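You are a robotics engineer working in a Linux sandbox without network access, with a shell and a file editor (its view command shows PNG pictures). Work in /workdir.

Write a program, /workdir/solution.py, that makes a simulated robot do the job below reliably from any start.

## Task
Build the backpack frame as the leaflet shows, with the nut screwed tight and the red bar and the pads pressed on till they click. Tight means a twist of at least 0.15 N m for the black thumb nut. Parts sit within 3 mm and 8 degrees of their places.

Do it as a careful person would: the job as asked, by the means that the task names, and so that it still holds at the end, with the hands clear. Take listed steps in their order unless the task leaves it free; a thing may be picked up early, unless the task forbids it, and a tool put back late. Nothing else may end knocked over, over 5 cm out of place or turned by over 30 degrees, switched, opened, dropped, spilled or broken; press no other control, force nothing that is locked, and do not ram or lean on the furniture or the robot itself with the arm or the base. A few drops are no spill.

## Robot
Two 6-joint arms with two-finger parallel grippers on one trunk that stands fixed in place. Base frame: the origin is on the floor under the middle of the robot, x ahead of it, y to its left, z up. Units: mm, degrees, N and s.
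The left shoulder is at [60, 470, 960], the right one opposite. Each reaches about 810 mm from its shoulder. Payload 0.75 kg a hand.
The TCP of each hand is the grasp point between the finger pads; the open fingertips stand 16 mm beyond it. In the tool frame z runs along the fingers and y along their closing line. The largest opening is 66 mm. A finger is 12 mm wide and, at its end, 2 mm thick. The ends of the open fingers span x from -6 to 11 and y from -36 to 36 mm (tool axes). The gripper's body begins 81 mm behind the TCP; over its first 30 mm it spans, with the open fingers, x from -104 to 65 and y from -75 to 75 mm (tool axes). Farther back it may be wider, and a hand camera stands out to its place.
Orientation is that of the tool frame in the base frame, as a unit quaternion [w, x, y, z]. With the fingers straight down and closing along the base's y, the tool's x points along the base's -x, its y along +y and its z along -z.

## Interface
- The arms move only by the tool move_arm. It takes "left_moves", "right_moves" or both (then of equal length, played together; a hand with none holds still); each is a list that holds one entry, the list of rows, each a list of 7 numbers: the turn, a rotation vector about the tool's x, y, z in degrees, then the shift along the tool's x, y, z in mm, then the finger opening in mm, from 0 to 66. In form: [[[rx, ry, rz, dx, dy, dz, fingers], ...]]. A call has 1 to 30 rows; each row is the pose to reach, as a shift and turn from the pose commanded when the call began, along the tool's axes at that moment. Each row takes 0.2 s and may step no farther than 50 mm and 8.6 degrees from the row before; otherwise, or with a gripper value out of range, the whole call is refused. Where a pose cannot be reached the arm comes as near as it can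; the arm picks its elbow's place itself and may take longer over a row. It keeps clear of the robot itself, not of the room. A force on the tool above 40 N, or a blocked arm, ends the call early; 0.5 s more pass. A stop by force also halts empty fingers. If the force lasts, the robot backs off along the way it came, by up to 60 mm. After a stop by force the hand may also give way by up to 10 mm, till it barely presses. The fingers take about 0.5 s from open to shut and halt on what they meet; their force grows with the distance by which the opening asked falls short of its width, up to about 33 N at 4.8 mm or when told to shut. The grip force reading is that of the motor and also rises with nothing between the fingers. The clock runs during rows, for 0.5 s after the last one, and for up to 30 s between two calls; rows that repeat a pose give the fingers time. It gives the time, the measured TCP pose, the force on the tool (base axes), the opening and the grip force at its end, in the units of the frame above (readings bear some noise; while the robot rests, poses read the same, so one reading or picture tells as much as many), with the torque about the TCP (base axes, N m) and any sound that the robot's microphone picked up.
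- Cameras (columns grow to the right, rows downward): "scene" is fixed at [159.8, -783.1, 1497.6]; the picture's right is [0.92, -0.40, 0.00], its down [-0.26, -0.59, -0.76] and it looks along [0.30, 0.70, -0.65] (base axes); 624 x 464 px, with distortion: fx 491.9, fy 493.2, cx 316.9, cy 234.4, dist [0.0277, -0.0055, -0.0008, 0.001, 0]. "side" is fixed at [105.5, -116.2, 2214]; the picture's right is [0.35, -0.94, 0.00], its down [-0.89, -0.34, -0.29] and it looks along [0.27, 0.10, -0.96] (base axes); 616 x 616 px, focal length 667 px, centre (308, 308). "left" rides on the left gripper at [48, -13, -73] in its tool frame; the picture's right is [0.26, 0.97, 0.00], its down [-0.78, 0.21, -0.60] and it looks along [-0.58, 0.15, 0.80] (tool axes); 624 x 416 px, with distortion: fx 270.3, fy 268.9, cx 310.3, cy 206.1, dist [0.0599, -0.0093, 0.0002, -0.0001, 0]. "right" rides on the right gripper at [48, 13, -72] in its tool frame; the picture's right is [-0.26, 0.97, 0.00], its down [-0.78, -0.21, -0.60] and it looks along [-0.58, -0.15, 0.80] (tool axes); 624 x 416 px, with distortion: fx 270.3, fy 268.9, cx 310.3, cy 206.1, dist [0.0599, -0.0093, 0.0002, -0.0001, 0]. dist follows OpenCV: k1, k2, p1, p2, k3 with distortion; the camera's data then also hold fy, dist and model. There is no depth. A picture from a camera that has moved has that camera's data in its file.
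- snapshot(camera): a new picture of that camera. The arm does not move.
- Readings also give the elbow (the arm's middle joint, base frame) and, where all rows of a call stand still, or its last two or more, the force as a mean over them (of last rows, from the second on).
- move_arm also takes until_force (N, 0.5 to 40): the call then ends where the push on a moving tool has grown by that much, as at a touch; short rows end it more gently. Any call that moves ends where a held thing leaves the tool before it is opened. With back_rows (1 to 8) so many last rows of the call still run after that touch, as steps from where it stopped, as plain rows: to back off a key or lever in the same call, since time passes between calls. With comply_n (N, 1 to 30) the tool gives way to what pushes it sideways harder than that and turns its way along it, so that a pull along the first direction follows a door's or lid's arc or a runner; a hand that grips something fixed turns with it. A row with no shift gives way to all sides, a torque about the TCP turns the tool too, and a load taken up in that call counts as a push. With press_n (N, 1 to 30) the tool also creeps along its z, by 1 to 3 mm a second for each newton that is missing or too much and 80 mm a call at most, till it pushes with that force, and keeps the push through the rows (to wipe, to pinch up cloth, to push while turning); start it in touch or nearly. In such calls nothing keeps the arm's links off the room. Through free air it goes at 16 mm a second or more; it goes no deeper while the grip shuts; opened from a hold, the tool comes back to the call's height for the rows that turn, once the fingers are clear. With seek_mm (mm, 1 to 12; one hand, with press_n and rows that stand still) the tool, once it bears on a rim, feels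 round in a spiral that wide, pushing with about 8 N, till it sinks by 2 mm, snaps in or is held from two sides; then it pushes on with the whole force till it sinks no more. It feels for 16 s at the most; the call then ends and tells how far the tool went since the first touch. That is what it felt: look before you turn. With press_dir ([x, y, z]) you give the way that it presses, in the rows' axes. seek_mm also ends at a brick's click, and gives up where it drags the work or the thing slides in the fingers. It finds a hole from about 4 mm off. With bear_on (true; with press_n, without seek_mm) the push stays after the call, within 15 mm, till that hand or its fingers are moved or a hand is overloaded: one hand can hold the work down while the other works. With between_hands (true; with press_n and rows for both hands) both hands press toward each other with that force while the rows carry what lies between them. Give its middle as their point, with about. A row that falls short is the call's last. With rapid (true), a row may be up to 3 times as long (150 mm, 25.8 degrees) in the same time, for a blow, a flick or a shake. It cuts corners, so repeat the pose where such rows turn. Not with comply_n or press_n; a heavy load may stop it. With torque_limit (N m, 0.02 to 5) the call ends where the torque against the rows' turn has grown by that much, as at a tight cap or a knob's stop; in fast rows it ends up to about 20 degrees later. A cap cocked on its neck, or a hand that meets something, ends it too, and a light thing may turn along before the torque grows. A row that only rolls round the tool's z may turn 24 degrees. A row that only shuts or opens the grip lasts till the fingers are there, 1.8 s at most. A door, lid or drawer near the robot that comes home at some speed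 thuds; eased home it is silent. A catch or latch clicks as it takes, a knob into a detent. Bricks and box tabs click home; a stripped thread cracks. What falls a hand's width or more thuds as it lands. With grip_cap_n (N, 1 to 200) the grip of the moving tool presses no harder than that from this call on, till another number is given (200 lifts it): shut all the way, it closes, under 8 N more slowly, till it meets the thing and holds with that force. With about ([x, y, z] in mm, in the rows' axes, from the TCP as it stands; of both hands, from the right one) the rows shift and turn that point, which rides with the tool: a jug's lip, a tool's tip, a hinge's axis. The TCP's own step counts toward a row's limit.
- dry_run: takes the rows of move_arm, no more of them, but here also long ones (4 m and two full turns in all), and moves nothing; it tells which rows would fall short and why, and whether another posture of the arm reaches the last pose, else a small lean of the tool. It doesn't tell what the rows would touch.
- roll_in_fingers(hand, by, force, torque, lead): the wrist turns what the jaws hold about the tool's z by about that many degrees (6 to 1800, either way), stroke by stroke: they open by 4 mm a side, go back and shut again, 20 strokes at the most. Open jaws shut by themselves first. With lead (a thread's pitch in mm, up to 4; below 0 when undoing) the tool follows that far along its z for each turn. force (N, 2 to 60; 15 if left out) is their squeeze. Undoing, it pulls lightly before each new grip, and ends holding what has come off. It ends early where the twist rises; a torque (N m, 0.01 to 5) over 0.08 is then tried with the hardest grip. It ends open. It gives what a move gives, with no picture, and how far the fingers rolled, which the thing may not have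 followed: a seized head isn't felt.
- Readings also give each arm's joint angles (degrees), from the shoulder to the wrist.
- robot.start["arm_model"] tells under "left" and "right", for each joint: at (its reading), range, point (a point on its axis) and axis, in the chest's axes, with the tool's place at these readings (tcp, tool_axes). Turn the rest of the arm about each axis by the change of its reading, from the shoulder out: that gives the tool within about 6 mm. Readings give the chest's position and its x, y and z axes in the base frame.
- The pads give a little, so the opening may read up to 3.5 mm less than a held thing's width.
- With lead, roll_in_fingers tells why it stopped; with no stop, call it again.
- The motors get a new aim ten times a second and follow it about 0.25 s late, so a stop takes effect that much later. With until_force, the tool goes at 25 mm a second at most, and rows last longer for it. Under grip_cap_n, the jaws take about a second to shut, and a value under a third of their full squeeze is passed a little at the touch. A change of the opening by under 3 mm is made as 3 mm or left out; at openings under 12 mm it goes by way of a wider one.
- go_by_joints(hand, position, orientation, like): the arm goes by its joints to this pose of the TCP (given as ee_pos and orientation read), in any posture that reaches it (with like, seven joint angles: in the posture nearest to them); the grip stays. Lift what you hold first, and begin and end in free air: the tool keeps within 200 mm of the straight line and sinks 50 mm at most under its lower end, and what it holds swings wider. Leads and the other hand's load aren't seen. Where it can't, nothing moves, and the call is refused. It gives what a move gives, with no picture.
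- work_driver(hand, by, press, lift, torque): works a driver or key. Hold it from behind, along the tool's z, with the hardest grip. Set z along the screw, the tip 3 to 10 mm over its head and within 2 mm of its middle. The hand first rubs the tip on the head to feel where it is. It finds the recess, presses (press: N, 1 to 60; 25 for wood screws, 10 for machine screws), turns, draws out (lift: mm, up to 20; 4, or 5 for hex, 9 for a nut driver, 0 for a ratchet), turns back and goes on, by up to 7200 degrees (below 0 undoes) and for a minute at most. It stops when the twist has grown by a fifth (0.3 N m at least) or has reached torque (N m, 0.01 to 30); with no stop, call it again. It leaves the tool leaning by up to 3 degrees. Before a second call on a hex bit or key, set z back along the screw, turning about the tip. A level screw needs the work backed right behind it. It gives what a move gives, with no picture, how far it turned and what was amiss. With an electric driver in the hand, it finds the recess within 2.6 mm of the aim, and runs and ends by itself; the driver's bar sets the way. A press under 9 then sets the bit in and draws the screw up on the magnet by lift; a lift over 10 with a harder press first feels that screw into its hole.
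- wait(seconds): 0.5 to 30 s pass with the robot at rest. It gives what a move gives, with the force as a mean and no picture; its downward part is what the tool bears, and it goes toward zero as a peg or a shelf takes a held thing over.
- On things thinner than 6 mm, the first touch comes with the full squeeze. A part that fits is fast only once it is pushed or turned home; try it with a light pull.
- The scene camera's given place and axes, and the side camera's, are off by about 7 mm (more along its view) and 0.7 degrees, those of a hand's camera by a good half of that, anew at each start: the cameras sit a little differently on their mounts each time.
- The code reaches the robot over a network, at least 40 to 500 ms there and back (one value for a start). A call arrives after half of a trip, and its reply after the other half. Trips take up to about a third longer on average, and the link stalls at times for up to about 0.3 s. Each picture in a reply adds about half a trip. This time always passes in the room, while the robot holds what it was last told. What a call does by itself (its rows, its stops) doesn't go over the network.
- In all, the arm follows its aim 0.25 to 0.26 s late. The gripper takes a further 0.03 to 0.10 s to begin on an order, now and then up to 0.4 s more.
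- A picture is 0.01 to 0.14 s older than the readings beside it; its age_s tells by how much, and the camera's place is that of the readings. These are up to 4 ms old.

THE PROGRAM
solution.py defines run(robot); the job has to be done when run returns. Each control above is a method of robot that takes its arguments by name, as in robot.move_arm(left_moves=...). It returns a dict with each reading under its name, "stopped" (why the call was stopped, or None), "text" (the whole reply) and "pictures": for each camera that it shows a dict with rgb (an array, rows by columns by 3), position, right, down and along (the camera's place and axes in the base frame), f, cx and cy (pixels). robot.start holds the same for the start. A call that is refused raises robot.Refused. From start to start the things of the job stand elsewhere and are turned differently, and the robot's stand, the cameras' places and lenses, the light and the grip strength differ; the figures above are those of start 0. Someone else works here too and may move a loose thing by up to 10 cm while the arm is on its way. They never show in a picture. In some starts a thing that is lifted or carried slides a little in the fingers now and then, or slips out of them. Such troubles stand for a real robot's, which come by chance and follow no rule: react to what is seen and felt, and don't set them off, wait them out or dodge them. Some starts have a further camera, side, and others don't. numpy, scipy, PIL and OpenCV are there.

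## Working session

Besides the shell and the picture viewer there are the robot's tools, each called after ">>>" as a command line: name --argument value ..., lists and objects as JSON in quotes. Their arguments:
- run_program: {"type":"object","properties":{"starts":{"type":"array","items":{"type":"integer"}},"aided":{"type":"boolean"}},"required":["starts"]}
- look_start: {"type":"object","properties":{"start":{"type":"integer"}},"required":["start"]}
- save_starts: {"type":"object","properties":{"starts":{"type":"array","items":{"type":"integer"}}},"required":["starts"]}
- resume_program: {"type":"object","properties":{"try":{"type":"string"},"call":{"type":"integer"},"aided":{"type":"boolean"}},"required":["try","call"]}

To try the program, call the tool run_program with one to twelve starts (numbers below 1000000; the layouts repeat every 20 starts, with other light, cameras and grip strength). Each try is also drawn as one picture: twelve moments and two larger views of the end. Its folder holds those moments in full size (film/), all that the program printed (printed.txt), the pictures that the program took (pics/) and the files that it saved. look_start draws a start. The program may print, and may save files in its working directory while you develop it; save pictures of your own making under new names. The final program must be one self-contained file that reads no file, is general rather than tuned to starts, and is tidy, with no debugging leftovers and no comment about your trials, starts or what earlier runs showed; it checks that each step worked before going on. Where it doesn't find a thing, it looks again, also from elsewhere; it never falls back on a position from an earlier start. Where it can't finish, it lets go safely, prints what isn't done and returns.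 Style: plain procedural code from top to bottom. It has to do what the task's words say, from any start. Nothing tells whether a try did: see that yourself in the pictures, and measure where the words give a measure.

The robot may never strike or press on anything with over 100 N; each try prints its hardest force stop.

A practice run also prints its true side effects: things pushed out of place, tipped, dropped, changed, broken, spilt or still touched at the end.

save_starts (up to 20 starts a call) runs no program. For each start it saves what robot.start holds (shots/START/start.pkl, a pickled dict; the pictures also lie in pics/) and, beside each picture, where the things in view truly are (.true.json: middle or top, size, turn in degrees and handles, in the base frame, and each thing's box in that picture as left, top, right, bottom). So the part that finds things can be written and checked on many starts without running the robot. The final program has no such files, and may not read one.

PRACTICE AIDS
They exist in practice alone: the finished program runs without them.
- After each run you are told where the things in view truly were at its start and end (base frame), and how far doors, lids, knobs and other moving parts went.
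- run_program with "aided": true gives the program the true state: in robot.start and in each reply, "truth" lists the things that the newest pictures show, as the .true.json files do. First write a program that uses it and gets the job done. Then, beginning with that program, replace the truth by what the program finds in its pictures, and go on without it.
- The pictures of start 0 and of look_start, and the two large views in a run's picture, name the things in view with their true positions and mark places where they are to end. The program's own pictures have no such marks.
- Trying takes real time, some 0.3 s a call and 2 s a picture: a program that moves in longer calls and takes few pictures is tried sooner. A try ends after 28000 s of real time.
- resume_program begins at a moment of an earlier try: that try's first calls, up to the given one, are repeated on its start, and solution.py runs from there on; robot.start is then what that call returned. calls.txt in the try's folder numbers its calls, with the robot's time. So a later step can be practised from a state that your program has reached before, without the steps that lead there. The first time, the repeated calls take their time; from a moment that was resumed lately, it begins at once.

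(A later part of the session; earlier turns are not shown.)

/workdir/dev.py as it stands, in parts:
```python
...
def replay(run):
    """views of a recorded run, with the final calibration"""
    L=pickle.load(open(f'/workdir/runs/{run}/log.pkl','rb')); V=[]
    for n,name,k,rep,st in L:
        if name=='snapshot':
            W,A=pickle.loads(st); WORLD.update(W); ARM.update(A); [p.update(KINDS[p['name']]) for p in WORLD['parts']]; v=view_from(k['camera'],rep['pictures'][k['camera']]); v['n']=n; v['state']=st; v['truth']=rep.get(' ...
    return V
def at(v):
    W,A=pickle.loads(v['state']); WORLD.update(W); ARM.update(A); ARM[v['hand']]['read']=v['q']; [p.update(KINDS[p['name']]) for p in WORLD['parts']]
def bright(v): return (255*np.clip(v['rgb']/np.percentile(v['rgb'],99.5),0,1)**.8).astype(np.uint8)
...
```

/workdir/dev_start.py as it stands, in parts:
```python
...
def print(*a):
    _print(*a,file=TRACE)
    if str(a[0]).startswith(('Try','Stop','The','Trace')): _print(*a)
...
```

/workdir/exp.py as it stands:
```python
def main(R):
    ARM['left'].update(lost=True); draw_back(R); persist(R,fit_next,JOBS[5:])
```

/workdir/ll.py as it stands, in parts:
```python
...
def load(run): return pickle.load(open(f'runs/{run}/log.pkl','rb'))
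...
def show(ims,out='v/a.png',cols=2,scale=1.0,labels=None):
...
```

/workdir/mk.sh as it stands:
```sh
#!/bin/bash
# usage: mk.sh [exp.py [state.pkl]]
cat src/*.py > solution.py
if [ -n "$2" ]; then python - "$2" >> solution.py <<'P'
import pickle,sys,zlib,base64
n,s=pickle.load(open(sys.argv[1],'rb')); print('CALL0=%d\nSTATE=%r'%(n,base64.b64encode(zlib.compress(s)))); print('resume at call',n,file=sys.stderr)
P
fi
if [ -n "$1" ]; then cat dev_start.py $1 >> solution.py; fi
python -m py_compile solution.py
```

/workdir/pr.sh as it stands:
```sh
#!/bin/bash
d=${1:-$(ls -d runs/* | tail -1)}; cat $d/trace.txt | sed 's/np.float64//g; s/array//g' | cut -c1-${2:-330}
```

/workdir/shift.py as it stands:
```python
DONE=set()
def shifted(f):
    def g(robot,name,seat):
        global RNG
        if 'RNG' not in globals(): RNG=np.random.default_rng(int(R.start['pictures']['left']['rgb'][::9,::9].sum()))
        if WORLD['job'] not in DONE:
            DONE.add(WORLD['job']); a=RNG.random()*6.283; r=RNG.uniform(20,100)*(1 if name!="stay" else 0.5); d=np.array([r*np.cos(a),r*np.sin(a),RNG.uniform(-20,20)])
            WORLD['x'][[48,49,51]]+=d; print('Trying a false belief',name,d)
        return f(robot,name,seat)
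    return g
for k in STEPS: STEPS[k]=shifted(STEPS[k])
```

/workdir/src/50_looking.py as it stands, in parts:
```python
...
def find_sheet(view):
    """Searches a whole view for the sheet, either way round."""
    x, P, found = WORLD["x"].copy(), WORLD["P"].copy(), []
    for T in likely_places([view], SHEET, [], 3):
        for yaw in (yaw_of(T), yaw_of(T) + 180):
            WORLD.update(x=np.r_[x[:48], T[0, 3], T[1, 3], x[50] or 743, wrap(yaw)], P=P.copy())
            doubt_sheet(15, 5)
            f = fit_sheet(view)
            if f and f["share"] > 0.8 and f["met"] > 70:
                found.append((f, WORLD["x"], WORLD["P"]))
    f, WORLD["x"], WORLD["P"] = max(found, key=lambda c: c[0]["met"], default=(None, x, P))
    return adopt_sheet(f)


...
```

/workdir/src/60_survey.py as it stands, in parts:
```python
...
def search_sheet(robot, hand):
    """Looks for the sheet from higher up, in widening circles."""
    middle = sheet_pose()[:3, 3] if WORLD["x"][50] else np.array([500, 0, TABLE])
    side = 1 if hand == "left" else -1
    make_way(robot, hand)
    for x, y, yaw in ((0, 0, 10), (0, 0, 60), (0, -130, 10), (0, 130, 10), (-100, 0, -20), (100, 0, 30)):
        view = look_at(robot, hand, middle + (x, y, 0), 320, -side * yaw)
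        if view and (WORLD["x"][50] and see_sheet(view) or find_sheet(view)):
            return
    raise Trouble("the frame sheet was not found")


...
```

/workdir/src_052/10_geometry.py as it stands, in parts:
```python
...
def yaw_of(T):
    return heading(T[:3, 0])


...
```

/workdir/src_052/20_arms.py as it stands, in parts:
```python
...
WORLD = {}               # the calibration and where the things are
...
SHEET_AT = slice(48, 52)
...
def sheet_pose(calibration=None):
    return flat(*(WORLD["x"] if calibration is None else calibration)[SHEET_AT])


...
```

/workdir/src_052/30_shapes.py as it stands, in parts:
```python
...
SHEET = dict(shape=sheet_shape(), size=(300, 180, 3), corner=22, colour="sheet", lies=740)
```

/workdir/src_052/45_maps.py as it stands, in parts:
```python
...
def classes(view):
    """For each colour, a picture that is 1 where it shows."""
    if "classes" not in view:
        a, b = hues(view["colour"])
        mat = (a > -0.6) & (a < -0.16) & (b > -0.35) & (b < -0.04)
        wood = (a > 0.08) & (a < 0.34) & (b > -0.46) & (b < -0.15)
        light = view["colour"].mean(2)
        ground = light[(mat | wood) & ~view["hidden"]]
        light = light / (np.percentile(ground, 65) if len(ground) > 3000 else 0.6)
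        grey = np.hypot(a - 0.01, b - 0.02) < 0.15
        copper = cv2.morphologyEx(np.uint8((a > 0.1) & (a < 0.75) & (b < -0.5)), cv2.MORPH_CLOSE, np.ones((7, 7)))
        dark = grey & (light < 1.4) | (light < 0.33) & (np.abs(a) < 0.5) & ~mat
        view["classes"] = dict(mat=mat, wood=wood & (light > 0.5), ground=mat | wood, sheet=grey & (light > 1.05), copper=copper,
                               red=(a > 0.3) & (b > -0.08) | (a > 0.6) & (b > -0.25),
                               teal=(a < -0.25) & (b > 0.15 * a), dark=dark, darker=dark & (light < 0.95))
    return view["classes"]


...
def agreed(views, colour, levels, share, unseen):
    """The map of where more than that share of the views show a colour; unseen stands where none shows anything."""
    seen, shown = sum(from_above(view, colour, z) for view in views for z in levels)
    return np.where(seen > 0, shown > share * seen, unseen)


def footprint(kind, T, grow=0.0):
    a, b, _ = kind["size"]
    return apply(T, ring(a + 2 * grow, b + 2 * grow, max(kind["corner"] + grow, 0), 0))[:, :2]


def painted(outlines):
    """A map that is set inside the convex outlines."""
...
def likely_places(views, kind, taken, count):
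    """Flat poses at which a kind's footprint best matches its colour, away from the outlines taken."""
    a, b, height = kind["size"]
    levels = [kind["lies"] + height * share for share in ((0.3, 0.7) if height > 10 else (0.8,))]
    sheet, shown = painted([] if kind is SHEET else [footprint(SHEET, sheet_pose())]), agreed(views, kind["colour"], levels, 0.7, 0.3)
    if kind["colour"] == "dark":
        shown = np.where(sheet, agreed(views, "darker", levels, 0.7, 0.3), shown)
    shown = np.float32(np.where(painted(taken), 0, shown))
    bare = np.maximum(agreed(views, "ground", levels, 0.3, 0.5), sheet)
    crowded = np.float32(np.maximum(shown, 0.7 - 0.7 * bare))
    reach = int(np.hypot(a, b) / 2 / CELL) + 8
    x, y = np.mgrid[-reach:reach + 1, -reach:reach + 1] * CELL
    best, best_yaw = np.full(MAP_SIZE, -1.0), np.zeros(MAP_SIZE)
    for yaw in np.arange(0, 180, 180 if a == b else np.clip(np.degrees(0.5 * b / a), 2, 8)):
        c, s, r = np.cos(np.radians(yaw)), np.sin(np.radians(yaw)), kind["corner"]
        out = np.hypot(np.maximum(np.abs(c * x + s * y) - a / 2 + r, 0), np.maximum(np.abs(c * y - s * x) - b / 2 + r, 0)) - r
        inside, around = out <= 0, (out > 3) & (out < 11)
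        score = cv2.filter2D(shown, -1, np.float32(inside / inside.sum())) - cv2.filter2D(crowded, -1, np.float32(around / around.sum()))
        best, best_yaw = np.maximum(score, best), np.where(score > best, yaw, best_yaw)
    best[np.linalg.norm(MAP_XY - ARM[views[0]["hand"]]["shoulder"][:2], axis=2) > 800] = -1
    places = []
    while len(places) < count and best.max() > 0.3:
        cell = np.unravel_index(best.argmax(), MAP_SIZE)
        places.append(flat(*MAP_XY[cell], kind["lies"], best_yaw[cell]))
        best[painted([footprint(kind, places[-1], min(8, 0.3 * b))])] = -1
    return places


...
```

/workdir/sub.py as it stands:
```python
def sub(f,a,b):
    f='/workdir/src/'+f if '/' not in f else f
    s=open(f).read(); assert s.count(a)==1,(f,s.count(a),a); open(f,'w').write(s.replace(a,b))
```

```bash
cd /workdir && python - <<'P'
from sub import sub
sub('45_maps.py','''        view["classes"] = dict(mat=mat, wood=wood & (light > 0.5), ground=mat | wood, sheet=grey & (light > 1.05), copper=copper,
                               red=(a > 0.3) & (b > -0.08) | (a > 0.6) & (b > -0.25),
                               teal=(a < -0.25) & (b > 0.15 * a), dark=dark, darker=dark & (light < 0.95))
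''','''        view["classes"] = dict(mat=mat, wood=wood & (light > 0.5), ground=mat | wood, anything=~(mat | wood),
                               sheet=grey & (light > 1.05), copper=copper, red=(a > 0.3) & (b > -0.08) | (a > 0.6) & (b > -0.25),
                               teal=(a < -0.25) & (b > 0.15 * a), dark=dark, darker=dark & (light < 0.95))
''')
sub('45_maps.py','''    sheet, shown = painted([] if kind is SHEET else [footprint(SHEET, sheet_pose())]), agreed(views, kind["colour"], levels, 0.7, 0.3)
''','''    sheet = painted([] if kind["shape"] is SHEET["shape"] else [footprint(SHEET, sheet_pose())])
    shown = agreed(views, kind["colour"], levels, 0.7, 0.3)
''')
sub('50_looking.py','''    """Searches a whole view for the sheet, either way round."""
    x, P, found = WORLD["x"].copy(), WORLD["P"].copy(), []
    for T in likely_places([view], SHEET, [], 3):
''','''    """Searches a whole view for the sheet, either way round, bare or covered by its parts."""
    x, P, found = WORLD["x"].copy(), WORLD["P"].copy(), []
    covered = any(part["state"] == "fitted" for part in WORLD["parts"])
    for T in likely_places([view], SHEET, [], 3) + (likely_places([view], dict(SHEET, colour="anything"), [], 3) if covered else []):
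''')
P
cat > t15.py <<'P'
exec(open('dev.py').read())
for run in ['055_start187','055_start194','055_start195','055_start196']:
    L=pickle.load(open(f'/workdir/runs/{run}/log.pkl','rb'))
    V=replay(run)[-9:]
    for v in V:
        at(v); t=time.time(); pl=likely_places([v],dict(SHEET,colour='anything'),[],3); r=find_sheet(v)
        print(run,v['n'],v['hand'],r,WORLD['x'][SHEET_AT],[(t['centre'],t['yaw']) for t in v['truth'] or [] if 'frame sheet' in t['name']],[(T[:2,3].round(),round(yaw_of(T))) for T in pl],'%.1f'%(time.time()-t))
P
python t15.py | sed 's/array//g'
```

```text
055_start187 436 left True [ 404.92   18.25  742.87 -167.34] [([403.0, 19.0, 755.0], -167.0)] [(([ 406.00,   18.00]), 16)] 1.8
055_start187 441 left False [ 351.76   29.95  742.89 -156.37] [([403.0, 19.0, 755.0], -167.0)] [(([ 424.00,   32.00]), 48)] 1.7
055_start187 443 left True [ 404.33   17.21  742.86 -167.44] [([403.0, 19.0, 755.0], -167.0)] [(([ 406.00,   24.00]), 16)] 1.8
055_start187 446 right True [ 404.10   18.30  742.89 -167.20] [([403.0, 19.0, 755.0], -167.0)] [(([ 408.00,   18.00]), 16), (([684.00, -14.00]), 104)] 2.0
055_start187 448 right True [ 404.42   17.81  742.87 -167.19] [([403.0, 19.0, 755.0], -167.0)] [(([ 406.00,   18.00]), 16), (([754.00, -84.00]), 8)] 1.9
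055_start187 450 right True [ 404.23   17.86  742.90 -167.16] [([403.0, 19.0, 755.0], -167.0)] [(([ 408.00,   18.00]), 16), (([690.00, -90.00]), 96)] 1.9
055_start187 452 right True [ 404.69   18.01  742.87 -167.24] [([403.0, 19.0, 755.0], -167.0)] [(([ 404.00,   20.00]), 16)] 1.7
055_start187 454 right True [ 404.31   18.13  742.88 -167.14] [([403.0, 19.0, 755.0], -167.0)] [(([ 406.00,   14.00]), 8), (([ 820.00, -302.00]), 152), (([ 688.00, -118.00]), 96)] 2.2
055_start187 456 right True [ 404.75   17.89  742.88 -167.28] [([403.0, 19.0, 755.0], -167.0)] [(([ 410.00,   16.00]), 16)] 1.6
055_start194 624 right True [ 463.55   67.24  743.39 -160.65] [([468.0, 66.0, 755.0], -161.0)] [(([ 462.00,   64.00]), 16), (([ 848.00, -608.00]), 8)] 2.1
055_start194 626 right True [ 464.44   67.36  743.42 -160.67] [([468.0, 66.0, 755.0], -161.0)] [(([ 472.00,   70.00]), 16)] 1.7
055_start194 635 left False [ 387.02   40.15  743.41 -160.74] [([468.0, 66.0, 755.0], -161.0)] [(([ 312.00,   62.00]), 152)] 1.8
055_start194 638 left True [ 463.72   66.68  743.44 -160.79] [([468.0, 66.0, 755.0], -161.0)] [(([ 466.00,   66.00]), 16)] 1.8
055_start194 640 left True [ 463.50   67.49  743.44 -160.69] [([468.0, 66.0, 755.0], -161.0)] [(([ 464.00,   68.00]), 16)] 1.8
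055_start194 642 left True [ 463.25   66.38  743.41 -160.85] [([468.0, 66.0, 755.0], -161.0)] [(([ 464.00,   64.00]), 16)] 1.7
055_start194 644 left True [ 463.63   67.07  743.40 -160.73] [([468.0, 66.0, 755.0], -161.0)] [(([ 466.00,   68.00]), 16), (([ 832.00,  312.00]), 24)] 1.9
055_start194 646 left True [ 463.35   66.26  743.43 -160.84] [([468.0, 66.0, 755.0], -161.0)] [(([ 464.00,   68.00]), 16), (([ 798.00,  578.00]), 0), (([ 824.00,  342.00]), 8)] 2.3
055_start194 648 left True [ 464.30   66.93  743.41 -160.70] [([468.0, 66.0, 755.0], -161.0)] [(([ 472.00,   64.00]), 24)] 1.7
055_start195 579 left False [ 565.05  115.14  743.24 -107.19] [([467.0, 128.0, 755.0], -125.0)] [] 1.5
055_start195 589 left False [ 565.05  115.14  743.24 -107.19] [([467.0, 128.0, 755.0], -125.0)] [] 1.4
055_start195 591 left True [ 466.33  128.05  743.26 -125.19] [([467.0, 128.0, 755.0], -125.0)] [(([ 474.00,  124.00]), 64)] 1.7
055_start195 594 right True [ 466.27  128.11  743.23 -125.06] [([467.0, 128.0, 755.0], -125.0)] [(([ 470.00,  130.00]), 56)] 1.7
055_start195 596 right True [ 466.64  127.30  743.26 -125.15] [([467.0, 128.0, 755.0], -125.0)] [(([ 472.00,  136.00]), 56)] 1.7
055_start195 598 right False [ 565.05  115.14  743.24 -107.19] [([467.0, 128.0, 755.0], -125.0)] [] 1.4
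055_start195 600 right True [ 465.45  126.78  743.15 -125.13] [([467.0, 128.0, 755.0], -125.0)] [(([ 474.00,  128.00]), 56)] 1.7
055_start195 602 right True [ 467.11  127.36  743.24 -125.11] [([467.0, 128.0, 755.0], -125.0)] [(([ 472.00,  126.00]), 56)] 1.9
055_start195 604 right False [ 565.05  115.14  743.24 -107.19] [([467.0, 128.0, 755.0], -125.0)] [] 1.4
055_start196 504 left False [ 468.41   27.35  743.12 -154.11] [([429.0, 55.0, 755.0], -149.0)] [] 1.5
055_start196 511 left False [ 468.41   27.35  743.12 -154.11] [([429.0, 55.0, 755.0], -149.0)] [] 1.6
055_start196 513 left True [ 423.86   54.58  743.11 -149.16] [([429.0, 55.0, 755.0], -149.0)] [(([ 436.00,   64.00]), 32)] 1.9
055_start196 516 right True [ 423.85   54.74  743.12 -149.05] [([429.0, 55.0, 755.0], -149.0)] [(([ 426.00,   54.00]), 32), (([740.00, -70.00]), 96)] 2.1
055_start196 518 right True [ 424.03   54.34  743.15 -149.18] [([429.0, 55.0, 755.0], -149.0)] [(([ 426.00,   56.00]), 32), (([738.00, -60.00]), 96)] 2.3
055_start196 520 right True [ 424.46   54.92  743.14 -149.04] [([429.0, 55.0, 755.0], -149.0)] [(([ 428.00,   58.00]), 32), (([ 746.00, -136.00]), 96)] 2.5
055_start196 522 right True [ 423.61   55.02  743.12 -149.00] [([429.0, 55.0, 755.0], -149.0)] [(([ 428.00,   56.00]), 32)] 1.9
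055_start196 524 right True [ 423.76   55.12  743.17 -149.07] [([429.0, 55.0, 755.0], -149.0)] [(([ 426.00,   54.00]), 32), (([ 842.00, -632.00]), 0), (([738.00, -80.00]), 96)] 2.3
055_start196 526 right False [ 468.41   27.35  743.12 -154.11] [([429.0, 55.0, 755.0], -149.0)] [(([738.00, -62.00]), 96), (([ 762.00, -240.00]), 128), (([ 450.00,  132.00]), 120)] 2.5
```

```bash
cd /workdir && ./mk.sh shift.py
```

```text
(no output)
```

>>> run_program --starts '[184,197,185,189]' --aided true

```text
start 184: the program ran to its end; ended at 1084 s after 545 calls; force stops 0; side effects: none; picture: runs/056_start184/film.png
truly, at the start (base frame, mm): frame stay middle [575.0, -406.0, 761.0], turned 115.0 degrees; frame stay middle [600.0, -460.0, 761.0], turned 115.0 degrees; teal hip plate middle [580.0, 300.0, 758.0], turned -90.0 degrees; red top bar middle [585.0, 215.0, 756.0], turned -90.0 degrees; black thumb nut middle [468.0, 193.0, 754.0], turned 90.0 degrees; shoulder pad middle [449.0, 335.0, 757.0], turned 113.0 degrees; shoulder pad middle [355.0, 360.0, 754.0], turned -53.0 degrees; lumbar pad middle [373.0, 142.0, 756.0], turned -175.0 degrees; pad board middle [520.0, 255.0, 748.0], turned -90.0 degrees; backpack frame sheet middle [520.0, -20.0, 755.0], turned -90.0 degrees
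truly, at the end (base frame, mm): frame stay middle [453.0, -5.0, 749.0], turned 179.0 degrees; frame stay middle [577.0, -8.0, 749.0], turned 179.0 degrees; teal hip plate middle [516.0, 64.0, 759.0], turned -91.0 degrees; red top bar middle [512.0, -140.0, 752.0], turned -90.0 degrees; black thumb nut middle [516.0, 64.0, 768.0], turned 177.0 degrees; shoulder pad middle [486.0, -79.0, 753.0], turned -91.0 degrees; shoulder pad middle [540.0, -80.0, 753.0], turned 89.0 degrees; lumbar pad middle [515.0, 0.0, 755.0], turned -91.0 degrees; pad board middle [520.0, 255.0, 748.0], turned -90.0 degrees; stay board middle [588.0, -434.0, 750.0], turned -65.0 degrees
Trying a false belief stay [-0.6 21.8  7.6]
Trying a false belief stay [ 29.0  26.9 -15.7]
Trying a false belief bar [-60.6 -63.4 -19.2]
Trying again: the sheet is not where it was
Trying a false belief plate [ 16.7 -39.6   1.5]
Trying again: the sheet is not where it was
Trying a false belief nut [ 69.3 -13.4   9.9]
Trying again: the sheet is not where it was
Trying a false belief lumbar pad [-33.6 -15.8  19.6]
Trying again: the sheet is not where it was
Trying a false belief shoulder pad [-76.9 -63.6 -11.7]
Trying again: the sheet is not where it was
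Trying a false belief shoulder pad [30.7 87.8 -8.6]
Trying again: the sheet is not where it was
The frame is built.

start 197: the program ran to its end; ended at 1052 s after 572 calls; force stops 0; side effects: none; picture: runs/056_start197/film.png
truly, at the start (base frame, mm): frame stay middle [546.0, -338.0, 761.0], turned 106.0 degrees; frame stay middle [562.0, -396.0, 761.0], turned 106.0 degrees; teal hip plate middle [585.0, 374.0, 758.0], turned -92.0 degrees; red top bar middle [587.0, 289.0, 756.0], turned -92.0 degrees; black thumb nut middle [548.0, 242.0, 754.0], turned 78.0 degrees; shoulder pad middle [454.0, 382.0, 757.0], turned -92.0 degrees; shoulder pad middle [382.0, 183.0, 749.0], turned -178.0 degrees; lumbar pad middle [373.0, 404.0, 759.0], turned -168.0 degrees; pad board middle [524.0, 331.0, 748.0], turned -92.0 degrees; backpack frame sheet middle [520.0, 30.0, 755.0], turned -90.0 degrees
truly, at the end (base frame, mm): frame stay middle [448.0, 40.0, 749.0], turned 180.0 degrees; frame stay middle [571.0, 39.0, 749.0], turned 180.0 degrees; teal hip plate middle [510.0, 110.0, 759.0], turned -91.0 degrees; red top bar middle [510.0, -94.0, 752.0], turned -90.0 degrees; black thumb nut middle [510.0, 110.0, 768.0], turned -135.0 degrees; shoulder pad middle [483.0, -34.0, 753.0], turned 90.0 degrees; shoulder pad middle [537.0, -34.0, 753.0], turned -90.0 degrees; lumbar pad middle [510.0, 46.0, 755.0], turned -90.0 degrees; pad board middle [524.0, 331.0, 748.0], turned -92.0 degrees; stay board middle [554.0, -368.0, 750.0], turned -74.0 degrees; backpack frame sheet middle [510.0, 28.0, 755.0], turned -90.0 degrees; teal cord lock barrel middle [660.0, -695.0, 764.0], turned -90.0 degrees
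Trying a false belief stay [-17.4  15.5 -17.9]
Trying a false belief stay [ -1.6 -43.2 -10.9]
Trying again: the sheet is not where it was
Trying a false belief bar [-24.0  -9.8   9.7]
Trying again: the sheet is not where it was
Trying a false belief plate [-50.7  56.7  12.6]
Trying again: the sheet is not where it was
Trying a false belief nut [-11.3  20.2  17.3]
Trying again: the sheet is not where it was
Trying a false belief lumbar pad [-79.1  21.1  -3.6]
Trying again: the sheet is not where it was
Trying a false belief shoulder pad [ 41.5 -55.7  -3.0]
Trying again: the shoulder pad cannot be fitted as it is held
Trying a false belief shoulder pad [ -0.7 -77.8  19.2]
Trying again: the sheet is not where it was
The frame is built.

start 185: the program ran to its end; ended at 363 s after 179 calls; force stops 0; side effects: none; picture: runs/056_start185/film.png
truly, at the start (base frame, mm): frame stay middle [577.0, -288.0, 761.0], turned 105.0 degrees; frame stay middle [593.0, -346.0, 761.0], turned 105.0 degrees; teal hip plate middle [630.0, 400.0, 758.0], turned -90.0 degrees; red top bar middle [635.0, 315.0, 756.0], turned -90.0 degrees; black thumb nut middle [518.0, 293.0, 754.0], turned 90.0 degrees; shoulder pad middle [498.0, 403.0, 757.0], turned -90.0 degrees; shoulder pad middle [428.0, 396.0, 757.0], turned -22.0 degrees; lumbar pad middle [450.0, 308.0, 759.0], turned 0.0 degrees; pad board middle [570.0, 355.0, 748.0], turned -90.0 degrees; backpack frame sheet middle [570.0, 80.0, 755.0], turned -90.0 degrees
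truly, at the end (base frame, mm): frame stay middle [491.0, 133.0, 749.0], turned 120.0 degrees; frame stay middle [551.0, 26.0, 749.0], turned 119.0 degrees; teal hip plate middle [630.0, 400.0, 758.0], turned -90.0 degrees; red top bar middle [570.0, 217.0, 756.0], turned -85.0 degrees; black thumb nut middle [518.0, 293.0, 754.0], turned 90.0 degrees; shoulder pad middle [498.0, 403.0, 757.0], turned -90.0 degrees; shoulder pad middle [428.0, 396.0, 757.0], turned -22.0 degrees; lumbar pad middle [450.0, 308.0, 759.0], turned 0.0 degrees; pad board middle [570.0, 355.0, 748.0], turned -90.0 degrees; stay board middle [585.0, -318.0, 750.0], turned -75.0 degrees; backpack frame sheet middle [511.0, 74.0, 755.0], turned -150.0 degrees; teal cord lock barrel middle [710.0, -645.0, 764.0], turned -90.0 degrees
Trying a false belief stay [-46.3  -6.8  19.5]
Trying again: the sheet is not where it was
Trying a false belief stay [-11.0  21.9  -2.5]
Trying a false belief bar [ 29.6 -83.2   6.9]
Trying again: the bar cannot be fitted as it is held
Stopped, as the sheet cannot be brought to where the bar can be fitted. Not done: bar, plate, nut, lumbar pad, shoulder pad, shoulder pad.

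start 189: the program ran to its end; ended at 858 s after 365 calls; force stops 0; side effects: none; picture: runs/056_start189/film.png
truly, at the start (base frame, mm): frame stay middle [505.0, -336.0, 761.0], turned 101.0 degrees; frame stay middle [516.0, -395.0, 761.0], turned 101.0 degrees; teal hip plate middle [532.0, 360.0, 758.0], turned -89.0 degrees; red top bar middle [538.0, 275.0, 756.0], turned -89.0 degrees; black thumb nut middle [440.0, 205.0, 746.0], turned -180.0 degrees; shoulder pad middle [400.0, 361.0, 757.0], turned -89.0 degrees; shoulder pad middle [319.0, 331.0, 757.0], turned 177.0 degrees; lumbar pad middle [318.0, 218.0, 758.0], turned 142.0 degrees; pad board middle [472.0, 314.0, 748.0], turned -89.0 degrees; backpack frame sheet middle [470.0, 30.0, 755.0], turned -90.0 degrees; lining middle [826.0, 337.0, 759.0], its own corners [[797.0, 398.0, 741.0], [723.0, 276.0, 752.0], [910.0, 333.0, 741.0], [832.0, 456.0, 741.0]], 30% lying open
truly, at the end (base frame, mm): frame stay middle [393.0, 111.0, 749.0], turned 122.0 degrees; frame stay middle [458.0, 6.0, 749.0], turned 122.0 degrees; teal hip plate middle [485.0, 96.0, 759.0], turned -150.0 degrees; red top bar middle [311.0, -11.0, 752.0], turned -148.0 degrees; black thumb nut middle [405.0, 175.0, 746.0], turned -11.0 degrees; shoulder pad middle [400.0, 361.0, 757.0], turned -89.0 degrees; shoulder pad middle [319.0, 331.0, 757.0], turned 177.0 degrees; lumbar pad middle [318.0, 218.0, 758.0], turned 142.0 degrees; pad board middle [472.0, 314.0, 748.0], turned -89.0 degrees; stay board middle [511.0, -366.0, 750.0], turned -79.0 degrees; backpack frame sheet middle [415.0, 53.0, 755.0], turned -148.0 degrees; teal cord lock barrel middle [610.0, -695.0, 764.0],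 turned -90.0 degrees; red cord lock barrel middle [670.0, -695.0, 764.0], turned -90.0 degrees
Trying a false belief stay [ 29.5 -17.4   0.9]
Trying a false belief stay [-42.0  19.4 -19.7]
Trying again: the sheet is not where it was
Trying a false belief bar [ 60.5  18.9 -15.8]
Trying again: the sheet is not where it was
Trying again: the bar slipped out of the fingers
Trying a false belief plate [-21.4 -40.0  14.1]
Trying again: the sheet is not where it was
Trying again: the plate did not drop over its key
Trying a false belief nut [-60.7  35.6  -5.3]
Trying again: the nut slipped out of the fingers
Stopped, as not found: nut. Not done: nut, lumbar pad, shoulder pad, shoulder pad.
```

```bash
cd /workdir && ./pr.sh runs/056_start189 190 | sed -n '/==== bar/,$p' | grep -v "sheet True\|off \["; cat > t16.py <<'P'
exec(open('dev.py').read())
V=[v for v in replay('056_start189') if v['n']>int(sys.argv[1])]
print([v['n'] for v in V]); ll.show([bright(v) for v in V[:9]],cols=3,labels=[v['n'] for v in V[:9]],scale=.8)
P

```

```text
==== bar
checkpoint job2 141 t 307.9
  slide [ 487.6   23.5 -114.7] [ 417.6   53.5 -149.7] 8
   149 grip miss [ 1.1  1.4  0.2] open 32 lean 0 w 19.3 q5 80
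Trying a false belief bar [ 60.5  18.9 -15.8]
   157 again bar 109 0.69 [-0.7 -1.6  1.3  9.7 -0.4 -0.2] 2.3 [ 544.4  271.4  746.8]/-0.1/0.2 | [538, 275, 756]/-89/0
   160 grip miss [ 1.8  1.1  0.2] open 50 lean 0 w 32.6 q5 -21
   162 held True 162 0.98 [ 0.3  0.2 -0.3  0.9 -0.1 -0.1] X [  1.8   0.2  19.9] [ 0.1 -0.9] w 32.6 | [537, 276, 800]/-89/1
   164 sheet False 5 0.06 [-0.6  0.8  0.0  0.0  0.0 -1.9] -> [ 478.9   69.2  743.3 -164.9] [415, 52, 755]/-148/0
Trying again: the sheet is not where it was
  search sheet
   167 sheet False 52 0.30 [  3.4 -14.7  -0.1  -0.0  -0.0  15.8] -> [ 478.9   69.2  743.3 -164.9] [415, 52, 755]/-148/0
   169 held True 158 0.99 [-0.2 -0.2 -5.1 -0.4  0.4  0.1] X [  1.9   0.1  25.0] [-0.2 -0.6] w 32.6 | [367, 402, 914]/-89/1
   < 170 move_arm ['stopped in row 19 (left hand): the held thing left the tool; the commanded pose is now the measured one'] w 0.0 66.1
Trying again: the bar slipped out of the fingers
  survey left 2 
     bar [ 319.4   21.0  748.7]/-61.6/7.8 0.94
   180 again bar 97 0.64 [-0.3 -1.7  0.4  5.5 -4.1 -2.0] 1.0 [ 319.1   20.7  748.3]/-61.5/5.1 | [316, 20, 758]/-151/5
   186 grip miss [ 1.2 -1.1  0.2] open 50 lean 0 w 32.8 q5 3
   188 held True 157 0.99 [ 0.5  0.3 -0.0  1.4  0.0  0.2] X [ 11.2   0.3  21.8] [-5.0 -1.4] w 32.8 | [317, 20, 806]/-151/5
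   191 held True 157 0.99 [ 0.1  0.1 -0.1  0.4 -0.0 -0.0] X [ 11.2   0.4  21.9] [-4.9 -1.8] w 32.8 | [310, -14, 802]/-148/1
   198 held True 156 0.98 [-0.1 -0.0  0.1 -0.0  0.0  0.0] X [ 11.2   0.4  21.8] [-5.0 -1.8] w 32.8 | [310, -12, 769]/-148/1
   203 lowered [ 0.2  0.3  0.1  0.1 -0.5 -0.1] F [ 1.7 -4.0  3.4] q5 -0
   < 204 move_arm ['heard: snap'] w 32.8 66.1
   204 release [121.7  -0.1  -1.6]/90.0/0.3
==== plate
checkpoint job3 206 t 456.4
Trying a false belief plate [-21.4 -40.0  14.1]
   209 again plate 167 1.00 [-0.2  0.8  0.9  0.0  0.3  0.3] 1.2 [ 539.0  356.3  755.5]/0.0/0.3 | [532, 360, 758]/-89/0
   212 grip miss [ 0.2  0.9  0.3] open 64 lean 0 w 46.8 q5 -12
   214 held True 176 0.97 [ 0.1 -0.1 -0.0 -1.0 -0.2 -0.1] X [ 3.0 -0.1 11.8] [-0.0  1.0] w 46.8 | [533, 360, 800]/-89/1
   217 sheet False 13 0.13 [-10.2 -16.4  -0.1  -0.0   0.0 -10.1] -> [ 397.3   10.9  743.2 -134.9] [415, 52, 755]/-148/0
Trying again: the sheet is not where it was
  search sheet
   221 sheet False 55 0.35 [  7.6 -26.3   0.0  -0.0   0.0 -14.3] -> [ 397.3   10.9  743.2 -134.9] [415, 52, 755]/-148/0
   223 held True 177 0.98 [-0.1 -0.0  0.0 -0.0  0.0 -0.0] X [ 3.0 -0.1 11.8] [-0.0  1.1] w 46.8 | [369, 401, 922]/-89/1
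   226 held True 171 0.94 [ 0.3  0.0 -0.2 -0.2 -0.1 -0.0] X [ 2.8 -0.1 11.9] [ 0.0  1.3] w 46.8 | [484, 95, 792]/-149/1
   233 held True 171 0.95 [-0.1  0.0  0.1 -0.2  0.0  0.0] X [ 2.9 -0.1 11.9] [-0.0  1.5] w 46.8 | [485, 96, 780]/-148/0
   240 held True 178 0.98 [-0.1 -0.0  0.1 -0.1 -0.0  0.0] X [ 2.9 -0.1 11.8] [-0.0  1.6] w 46.8 | [485, 95, 769]/-148/0
   248 lowered [ 0.4  0.6  3.6  0.0 -0.4 -0.0] F [-4.0  3.9  9.1] q5 18
Trying again: the plate did not drop over its key
   250 held True 165 0.92 [ 0.1  0.1 -2.9  1.0  0.1  0.0] X [ 2.8 -0.1 14.7] [-0.1  0.6] w 46.8 | [486, 96, 797]/-148/1
   252 held True 166 0.93 [ 0.0 -0.0 -0.0  0.2 -0.0  0.0] X [ 2.8 -0.1 14.7] [-0.1  0.4] w 46.8 | [484, 95, 790]/-149/0
   255 held True 173 0.97 [-0.0  0.0  0.0  0.0  0.0 -0.0] X [ 2.8 -0.1 14.6] [-0.1  0.4] w 46.8 | [484, 96, 777]/-148/0
   258 held True 175 0.98 [-0.0 -0.0 -0.0  0.3 -0.0  0.0] X [ 2.8 -0.1 14.7] [-0.1  0.1] w 46.8 | [484, 95, 768]/-148/0
   268 lowered [-0.2  0.5  0.2  0.1 -0.2 -0.1] F [ 7.2 -5.7  8.9] q5 19
   268 release [-82.5  -0.2  13.2]/89.9/0.2
   272 seated 137 1.00 [-0.1 -0.2  0.1  0.4  0.6  0.1] [-0.3  0.4  0.3  0.5  0.4 -0.0] | [485, 96, 759]/-148/0
==== nut
checkpoint job4 272 t 596.0
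Trying a false belief nut [-60.7  35.6  -5.3]
   275 again nut 8 0.70 [ 0.7 -0.9 -1.3  1.3  1.3 -0.0] 1.7 [ 445.0  202.8  741.8]/-0.0/0.4 | [440, 205, 746]/-180/0
   278 grip miss [ 0.8  1.6  0.2] open 41 lean 0 w 23.6 q5 -63
   280 held True 34 0.78 [ 0.9 -0.3 -2.4 -0.9 -0.5 -0.0] X [ 1.3 -0.3 24.2] [ 0.7  0.9] w 23.6 | [440, 206, 794]/-180/0
   < 282 move_arm ['stopped in row 1 (left hand): the held thing left the tool; the commanded pose is now the measured one'] w 0.0 66.1
Trying again: the nut slipped out of the fingers
Stopped, as not found: nut. Not done: nut, lumbar pad, shoulder pad, shoulder pad.
```

```bash
cd /workdir && python t16.py 274; tail -3 runs/056_start189/trace.txt
```

```text
[275, 280, 287, 289, 291, 293, 295, 297, 299, 301, 303, 305, 307, 309, 311, 313, 315, 317, 319, 321, 323, 325, 327, 329, 331, 333, 335, 337, 339, 341, 343, 345, 347, 349, 351, 353, 356, 358, 360, 362, 364]
   < 282 move_arm ['stopped in row 1 (left hand): the held thing left the tool; the commanded pose is now the measured one'] w 0.0 66.1
Trying again: the nut slipped out of the fingers
Stopped, as not found: nut. Not done: nut, lumbar pad, shoulder pad, shoulder pad.
```

View /workdir/v/a.png

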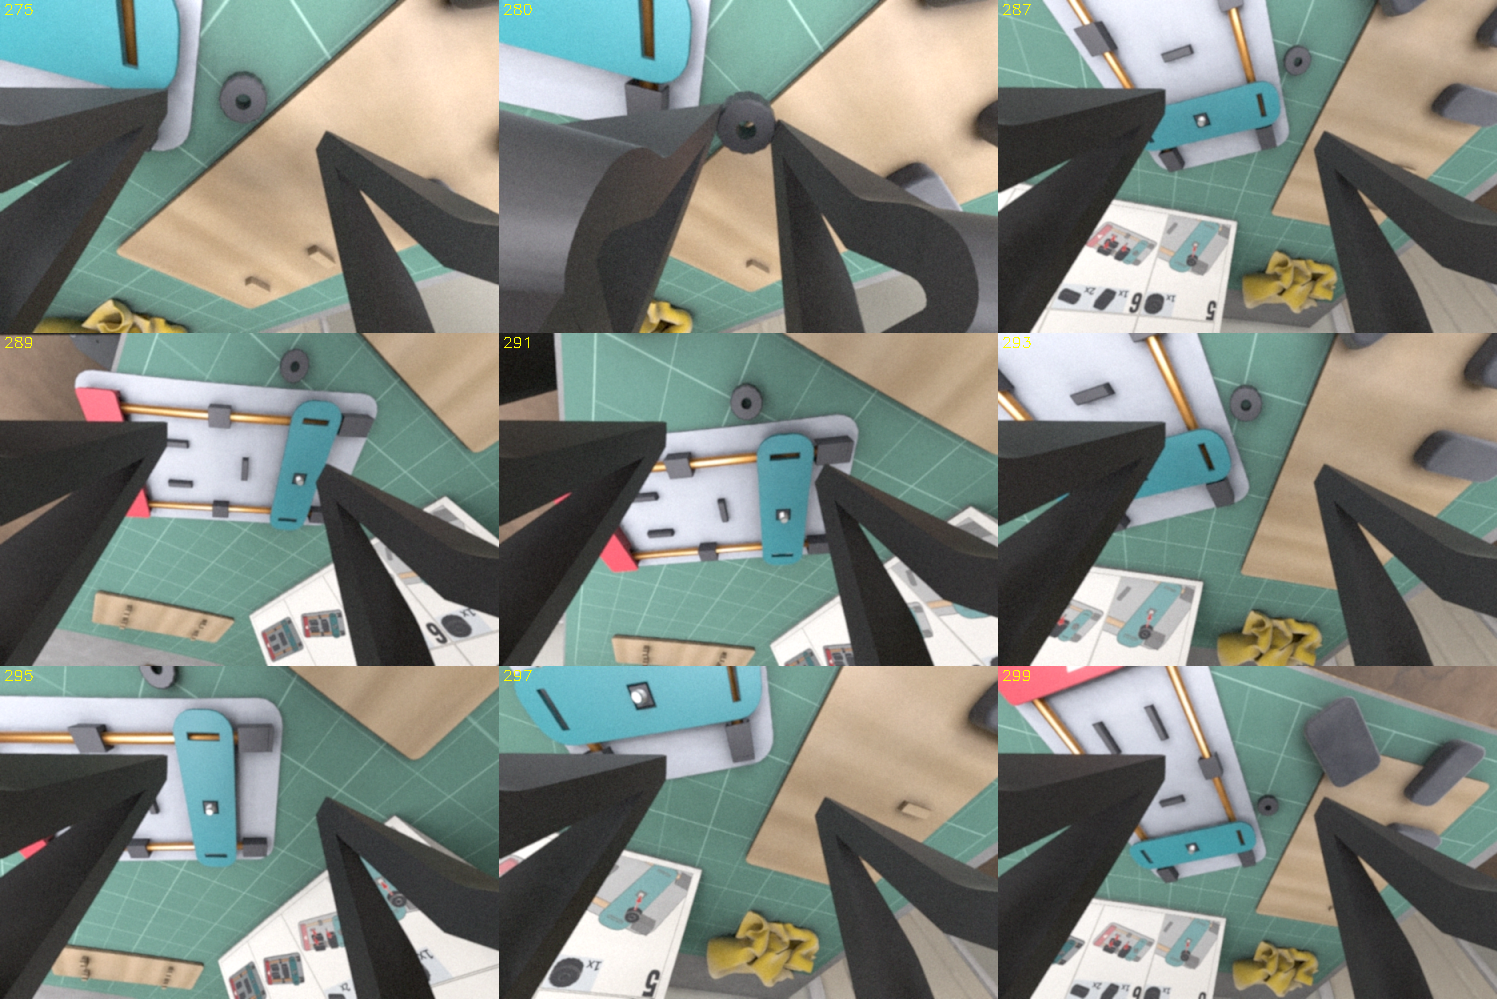

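```bash
cd /workdir && for r in 045_start86 048_start95 048_start98 050_start163 025_start20 025_start23 025_start29 028_start29; do echo "== $r"; ./pr.sh runs/$r 170 | grep "held \|slipped out\|grip miss\|left the tool\|====" | grep -B7 "slipped out" | cut -c1-170; done
```

```text
== 045_start86
==== bar
   137 grip miss [ 0.7 -0.5  0.3] open 32 lean 0 w 19.3 q5 73
   149 grip miss [ 0.6  0.3  0.2] open 50 lean 10 w 32.5 q5 167
   151 held True 120 0.72 [-0.3  0.4 -0.0  0.6 -0.2 -0.4] X [  3.4   0.4  22.6] [ 0.1 -0.7] w 32.5 | [596, 327, 801]/77/0
   153 held True 121 0.73 [ 0.1  0.1 -0.2  0.6 -0.0 -0.0] X [  3.3   0.6  22.8] [ 0.1 -1.2] w 32.5 | [360, 20, 799]/-143/9
   156 held True 122 0.74 [ 0.1  0.2 -0.1  0.7  0.0  0.0] X [  3.2   0.7  22.8] [ 0.1 -2.0] w 32.5 | [361, 20, 768]/-143/8
   < 157 move_arm ['stopped in row 5 (left hand): the held thing left the tool; the commanded pose is now the measured one'] w 0.0 65.5
Trying again: the bar slipped out of the fingers
== 048_start95
   514 held True 135 0.95 [-0.5 -0.4 -1.5 -0.8  0.9  0.1] X [  4.0   0.4  20.7] [ 0.6 -0.8] w 31.1 | [456, 475, 798]/-91/0 [377, 466, 757]/163/0
   516 held True 120 0.86 [ 0.1  0.1 -3.3 -0.5 -0.2  0.1] X [  4.1   0.4  24.0] [ 0.4 -1.2] w 31.1 | [455, 86, 796]/-125/1 [377, 466, 757]/163/0
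   518 held True 113 0.81 [-0.0 -0.1 -0.1  0.0 -0.0  0.4] X [  4.0   0.5  24.1] [ 0.4 -1.2] w 31.1 | [456, 86, 764]/-125/1 [377, 466, 757]/163/0
==== shoulder pad
   540 grip miss [ 0.8  1.1  0.3] open 48 lean 30 w 35.2 q5 126
   542 held True 121 0.71 [ 1.0 -1.3 -8.9 -0.0 -0.4 -0.3] X [ 9.8 -1.2 28.9] [ 0.5  0.0] w 35.2 | [457, 86, 753]/-126/0 [378, 466, 803]/162/0
   < 544 move_arm ['stopped in row 9 (left hand): the held thing left the tool; the commanded pose is now the measured one'] w 0.0 65.5
Trying again: the shoulder pad slipped out of the fingers
== 048_start98
   157 held True 142 0.88 [-0.0 -0.0  0.0 -0.0  0.0  0.0] X [  2.8   0.2  23.2] [ 0.0 -0.2] w 32.5 | [388, 0, 769]/-118/0
==== plate
   176 grip miss [ 1.5 -0.5  0.1] open 64 lean 0 w 46.9 q5 -7
   178 held True 179 0.99 [-0.0 -0.1  0.2 -1.8 -0.2  0.2] X [ 3.0 -0.1 13.0] [-0.1  1.8] w 46.9 | [580, 449, 797]/-90/2
   181 held True 173 0.97 [-0.0  0.2 -2.8  1.5  0.2 -0.1] X [  3.0   0.0  15.8] [-0.3  0.4] w 46.9 | [487, 180, 791]/-119/2
   186 held True 172 0.96 [-0.0 -0.0 -0.0  0.1 -0.0  0.0] X [  3.0   0.0  15.8] [-0.3  0.2] w 46.9 | [487, 180, 779]/-119/0
   < 187 move_arm ['stopped in row 7 (left hand): the held thing left the tool; the commanded pose is now the measured one'] w 6.6 66.1
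Trying again: the plate slipped out of the fingers
== 050_start163
   153 held True 159 1.00 [-0.0 -0.0  0.0 -0.3  0.1  0.0] X [  2.6   0.1  21.6] [-0.0 -0.5] w 32.6 | [359, -9, 798]/-148/1
   158 held True 157 0.99 [-0.0 -0.0  0.1 -0.0  0.0  0.0] X [  2.7   0.1  21.5] [-0.1 -0.5] w 32.6 | [365, -10, 769]/-148/0
==== plate
   176 grip miss [ 1.4  0.3  0.3] open 32 lean 0 w 19.4 q5 115
   190 grip miss [ 1.0  1.2  0.2] open 64 lean 0 w 46.9 q5 -13
   192 held True 177 0.99 [-0.3 -0.1 -0.4 -0.8 -0.2 -0.0] X [ 2.9 -0.1 11.9] [ 0.2  0.8] w 46.9 | [597, 372, 799]/-89/1
   195 held True 171 0.96 [ 0.1 -0.0 -0.0 -0.1  0.0 -0.0] X [ 2.7 -0.2 11.9] [ 0.1  0.9] w 46.9 | [492, 113, 792]/-152/0
Trying again: the plate slipped out of the fingers
== 025_start20
==== stay
   54 grip miss [ 0.4 -0.2  0.1] open 30 lean 20 w 8.2 q5 72
   58 held True 46 1.00 [-1.1  0.2 -1.5  0.0 -0.4 -0.2] X [-83.3   0.2  54.1] [-20.0   0.0] w 8.2 | 
   < 61 move_arm ['stopped in row 6 (right hand): the held thing left the tool; the commanded pose is now the measured one'] w 66.0 0.0
Trying again: the stay slipped out of the fingers
== 025_start23
==== stay
   54 grip miss [ 0.8  0.6  0.2] open 30 lean 20 w 8.8 q5 15
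   < 56 move_arm ['stopped in row 20 (right hand): the held thing left the tool; the commanded pose is now the measured one'] w 66.1 0.0
Trying again: the stay slipped out of the fingers
   83 grip miss [ 1.5  1.5  0.2] open 30 lean 20 w 8.4 q5 -75
   < 85 move_arm ['stopped in row 5 (right hand): the held thing left the tool; the commanded pose is now the measured one'] w 66.1 0.0
Trying again: the stay slipped out of the fingers
== 025_start29
==== stay
   55 grip miss [ 1.0  0.8  0.5] open 30 lean 21 w 8.4 q5 55
   59 held True 61 1.00 [-0.6 -0.3  0.2  0.0 -0.8 -0.3] X [-85.7  -0.3  51.0] [-19.0  -0.0] w 8.4 | 
==== stay
   83 grip miss [ 0.4  0.1  0.1] open 32 lean 0 w 19.4 q5 51
   102 grip miss [ 1.3  0.4  0.6] open 30 lean 25 w 8.4 q5 62
   < 104 move_arm ['stopped in row 3 (right hand): the held thing left the tool; the commanded pose is now the measured one'] w 66.0 0.0
Trying again: the stay slipped out of the fingers
== 028_start29
==== stay
   56 grip miss [ 0.9  0.4  0.3] open 30 lean 21 w 8.6 q5 57
   60 held True 59 0.98 [-1.5  0.1 -1.7  0.0  0.4 -0.0] X [-83.5   0.1  53.0] [-20.4  -0.0] w 8.6 | 
==== stay
   84 grip miss [ 0.8  0.3  0.1] open 32 lean 0 w 19.4 q5 52
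   102 grip miss [ 0.6  0.4  0.2] open 30 lean 25 w 8.4 q5 63
   < 104 move_arm ['stopped in row 8 (right hand): the held thing left the tool; the commanded pose is now the measured one'] w 66.0 0.0
Trying again: the stay slipped out of the fingers
```

```bash
cd /workdir && cp -r src src_057 && ./mk.sh none.py
```

```text
(no output)
```

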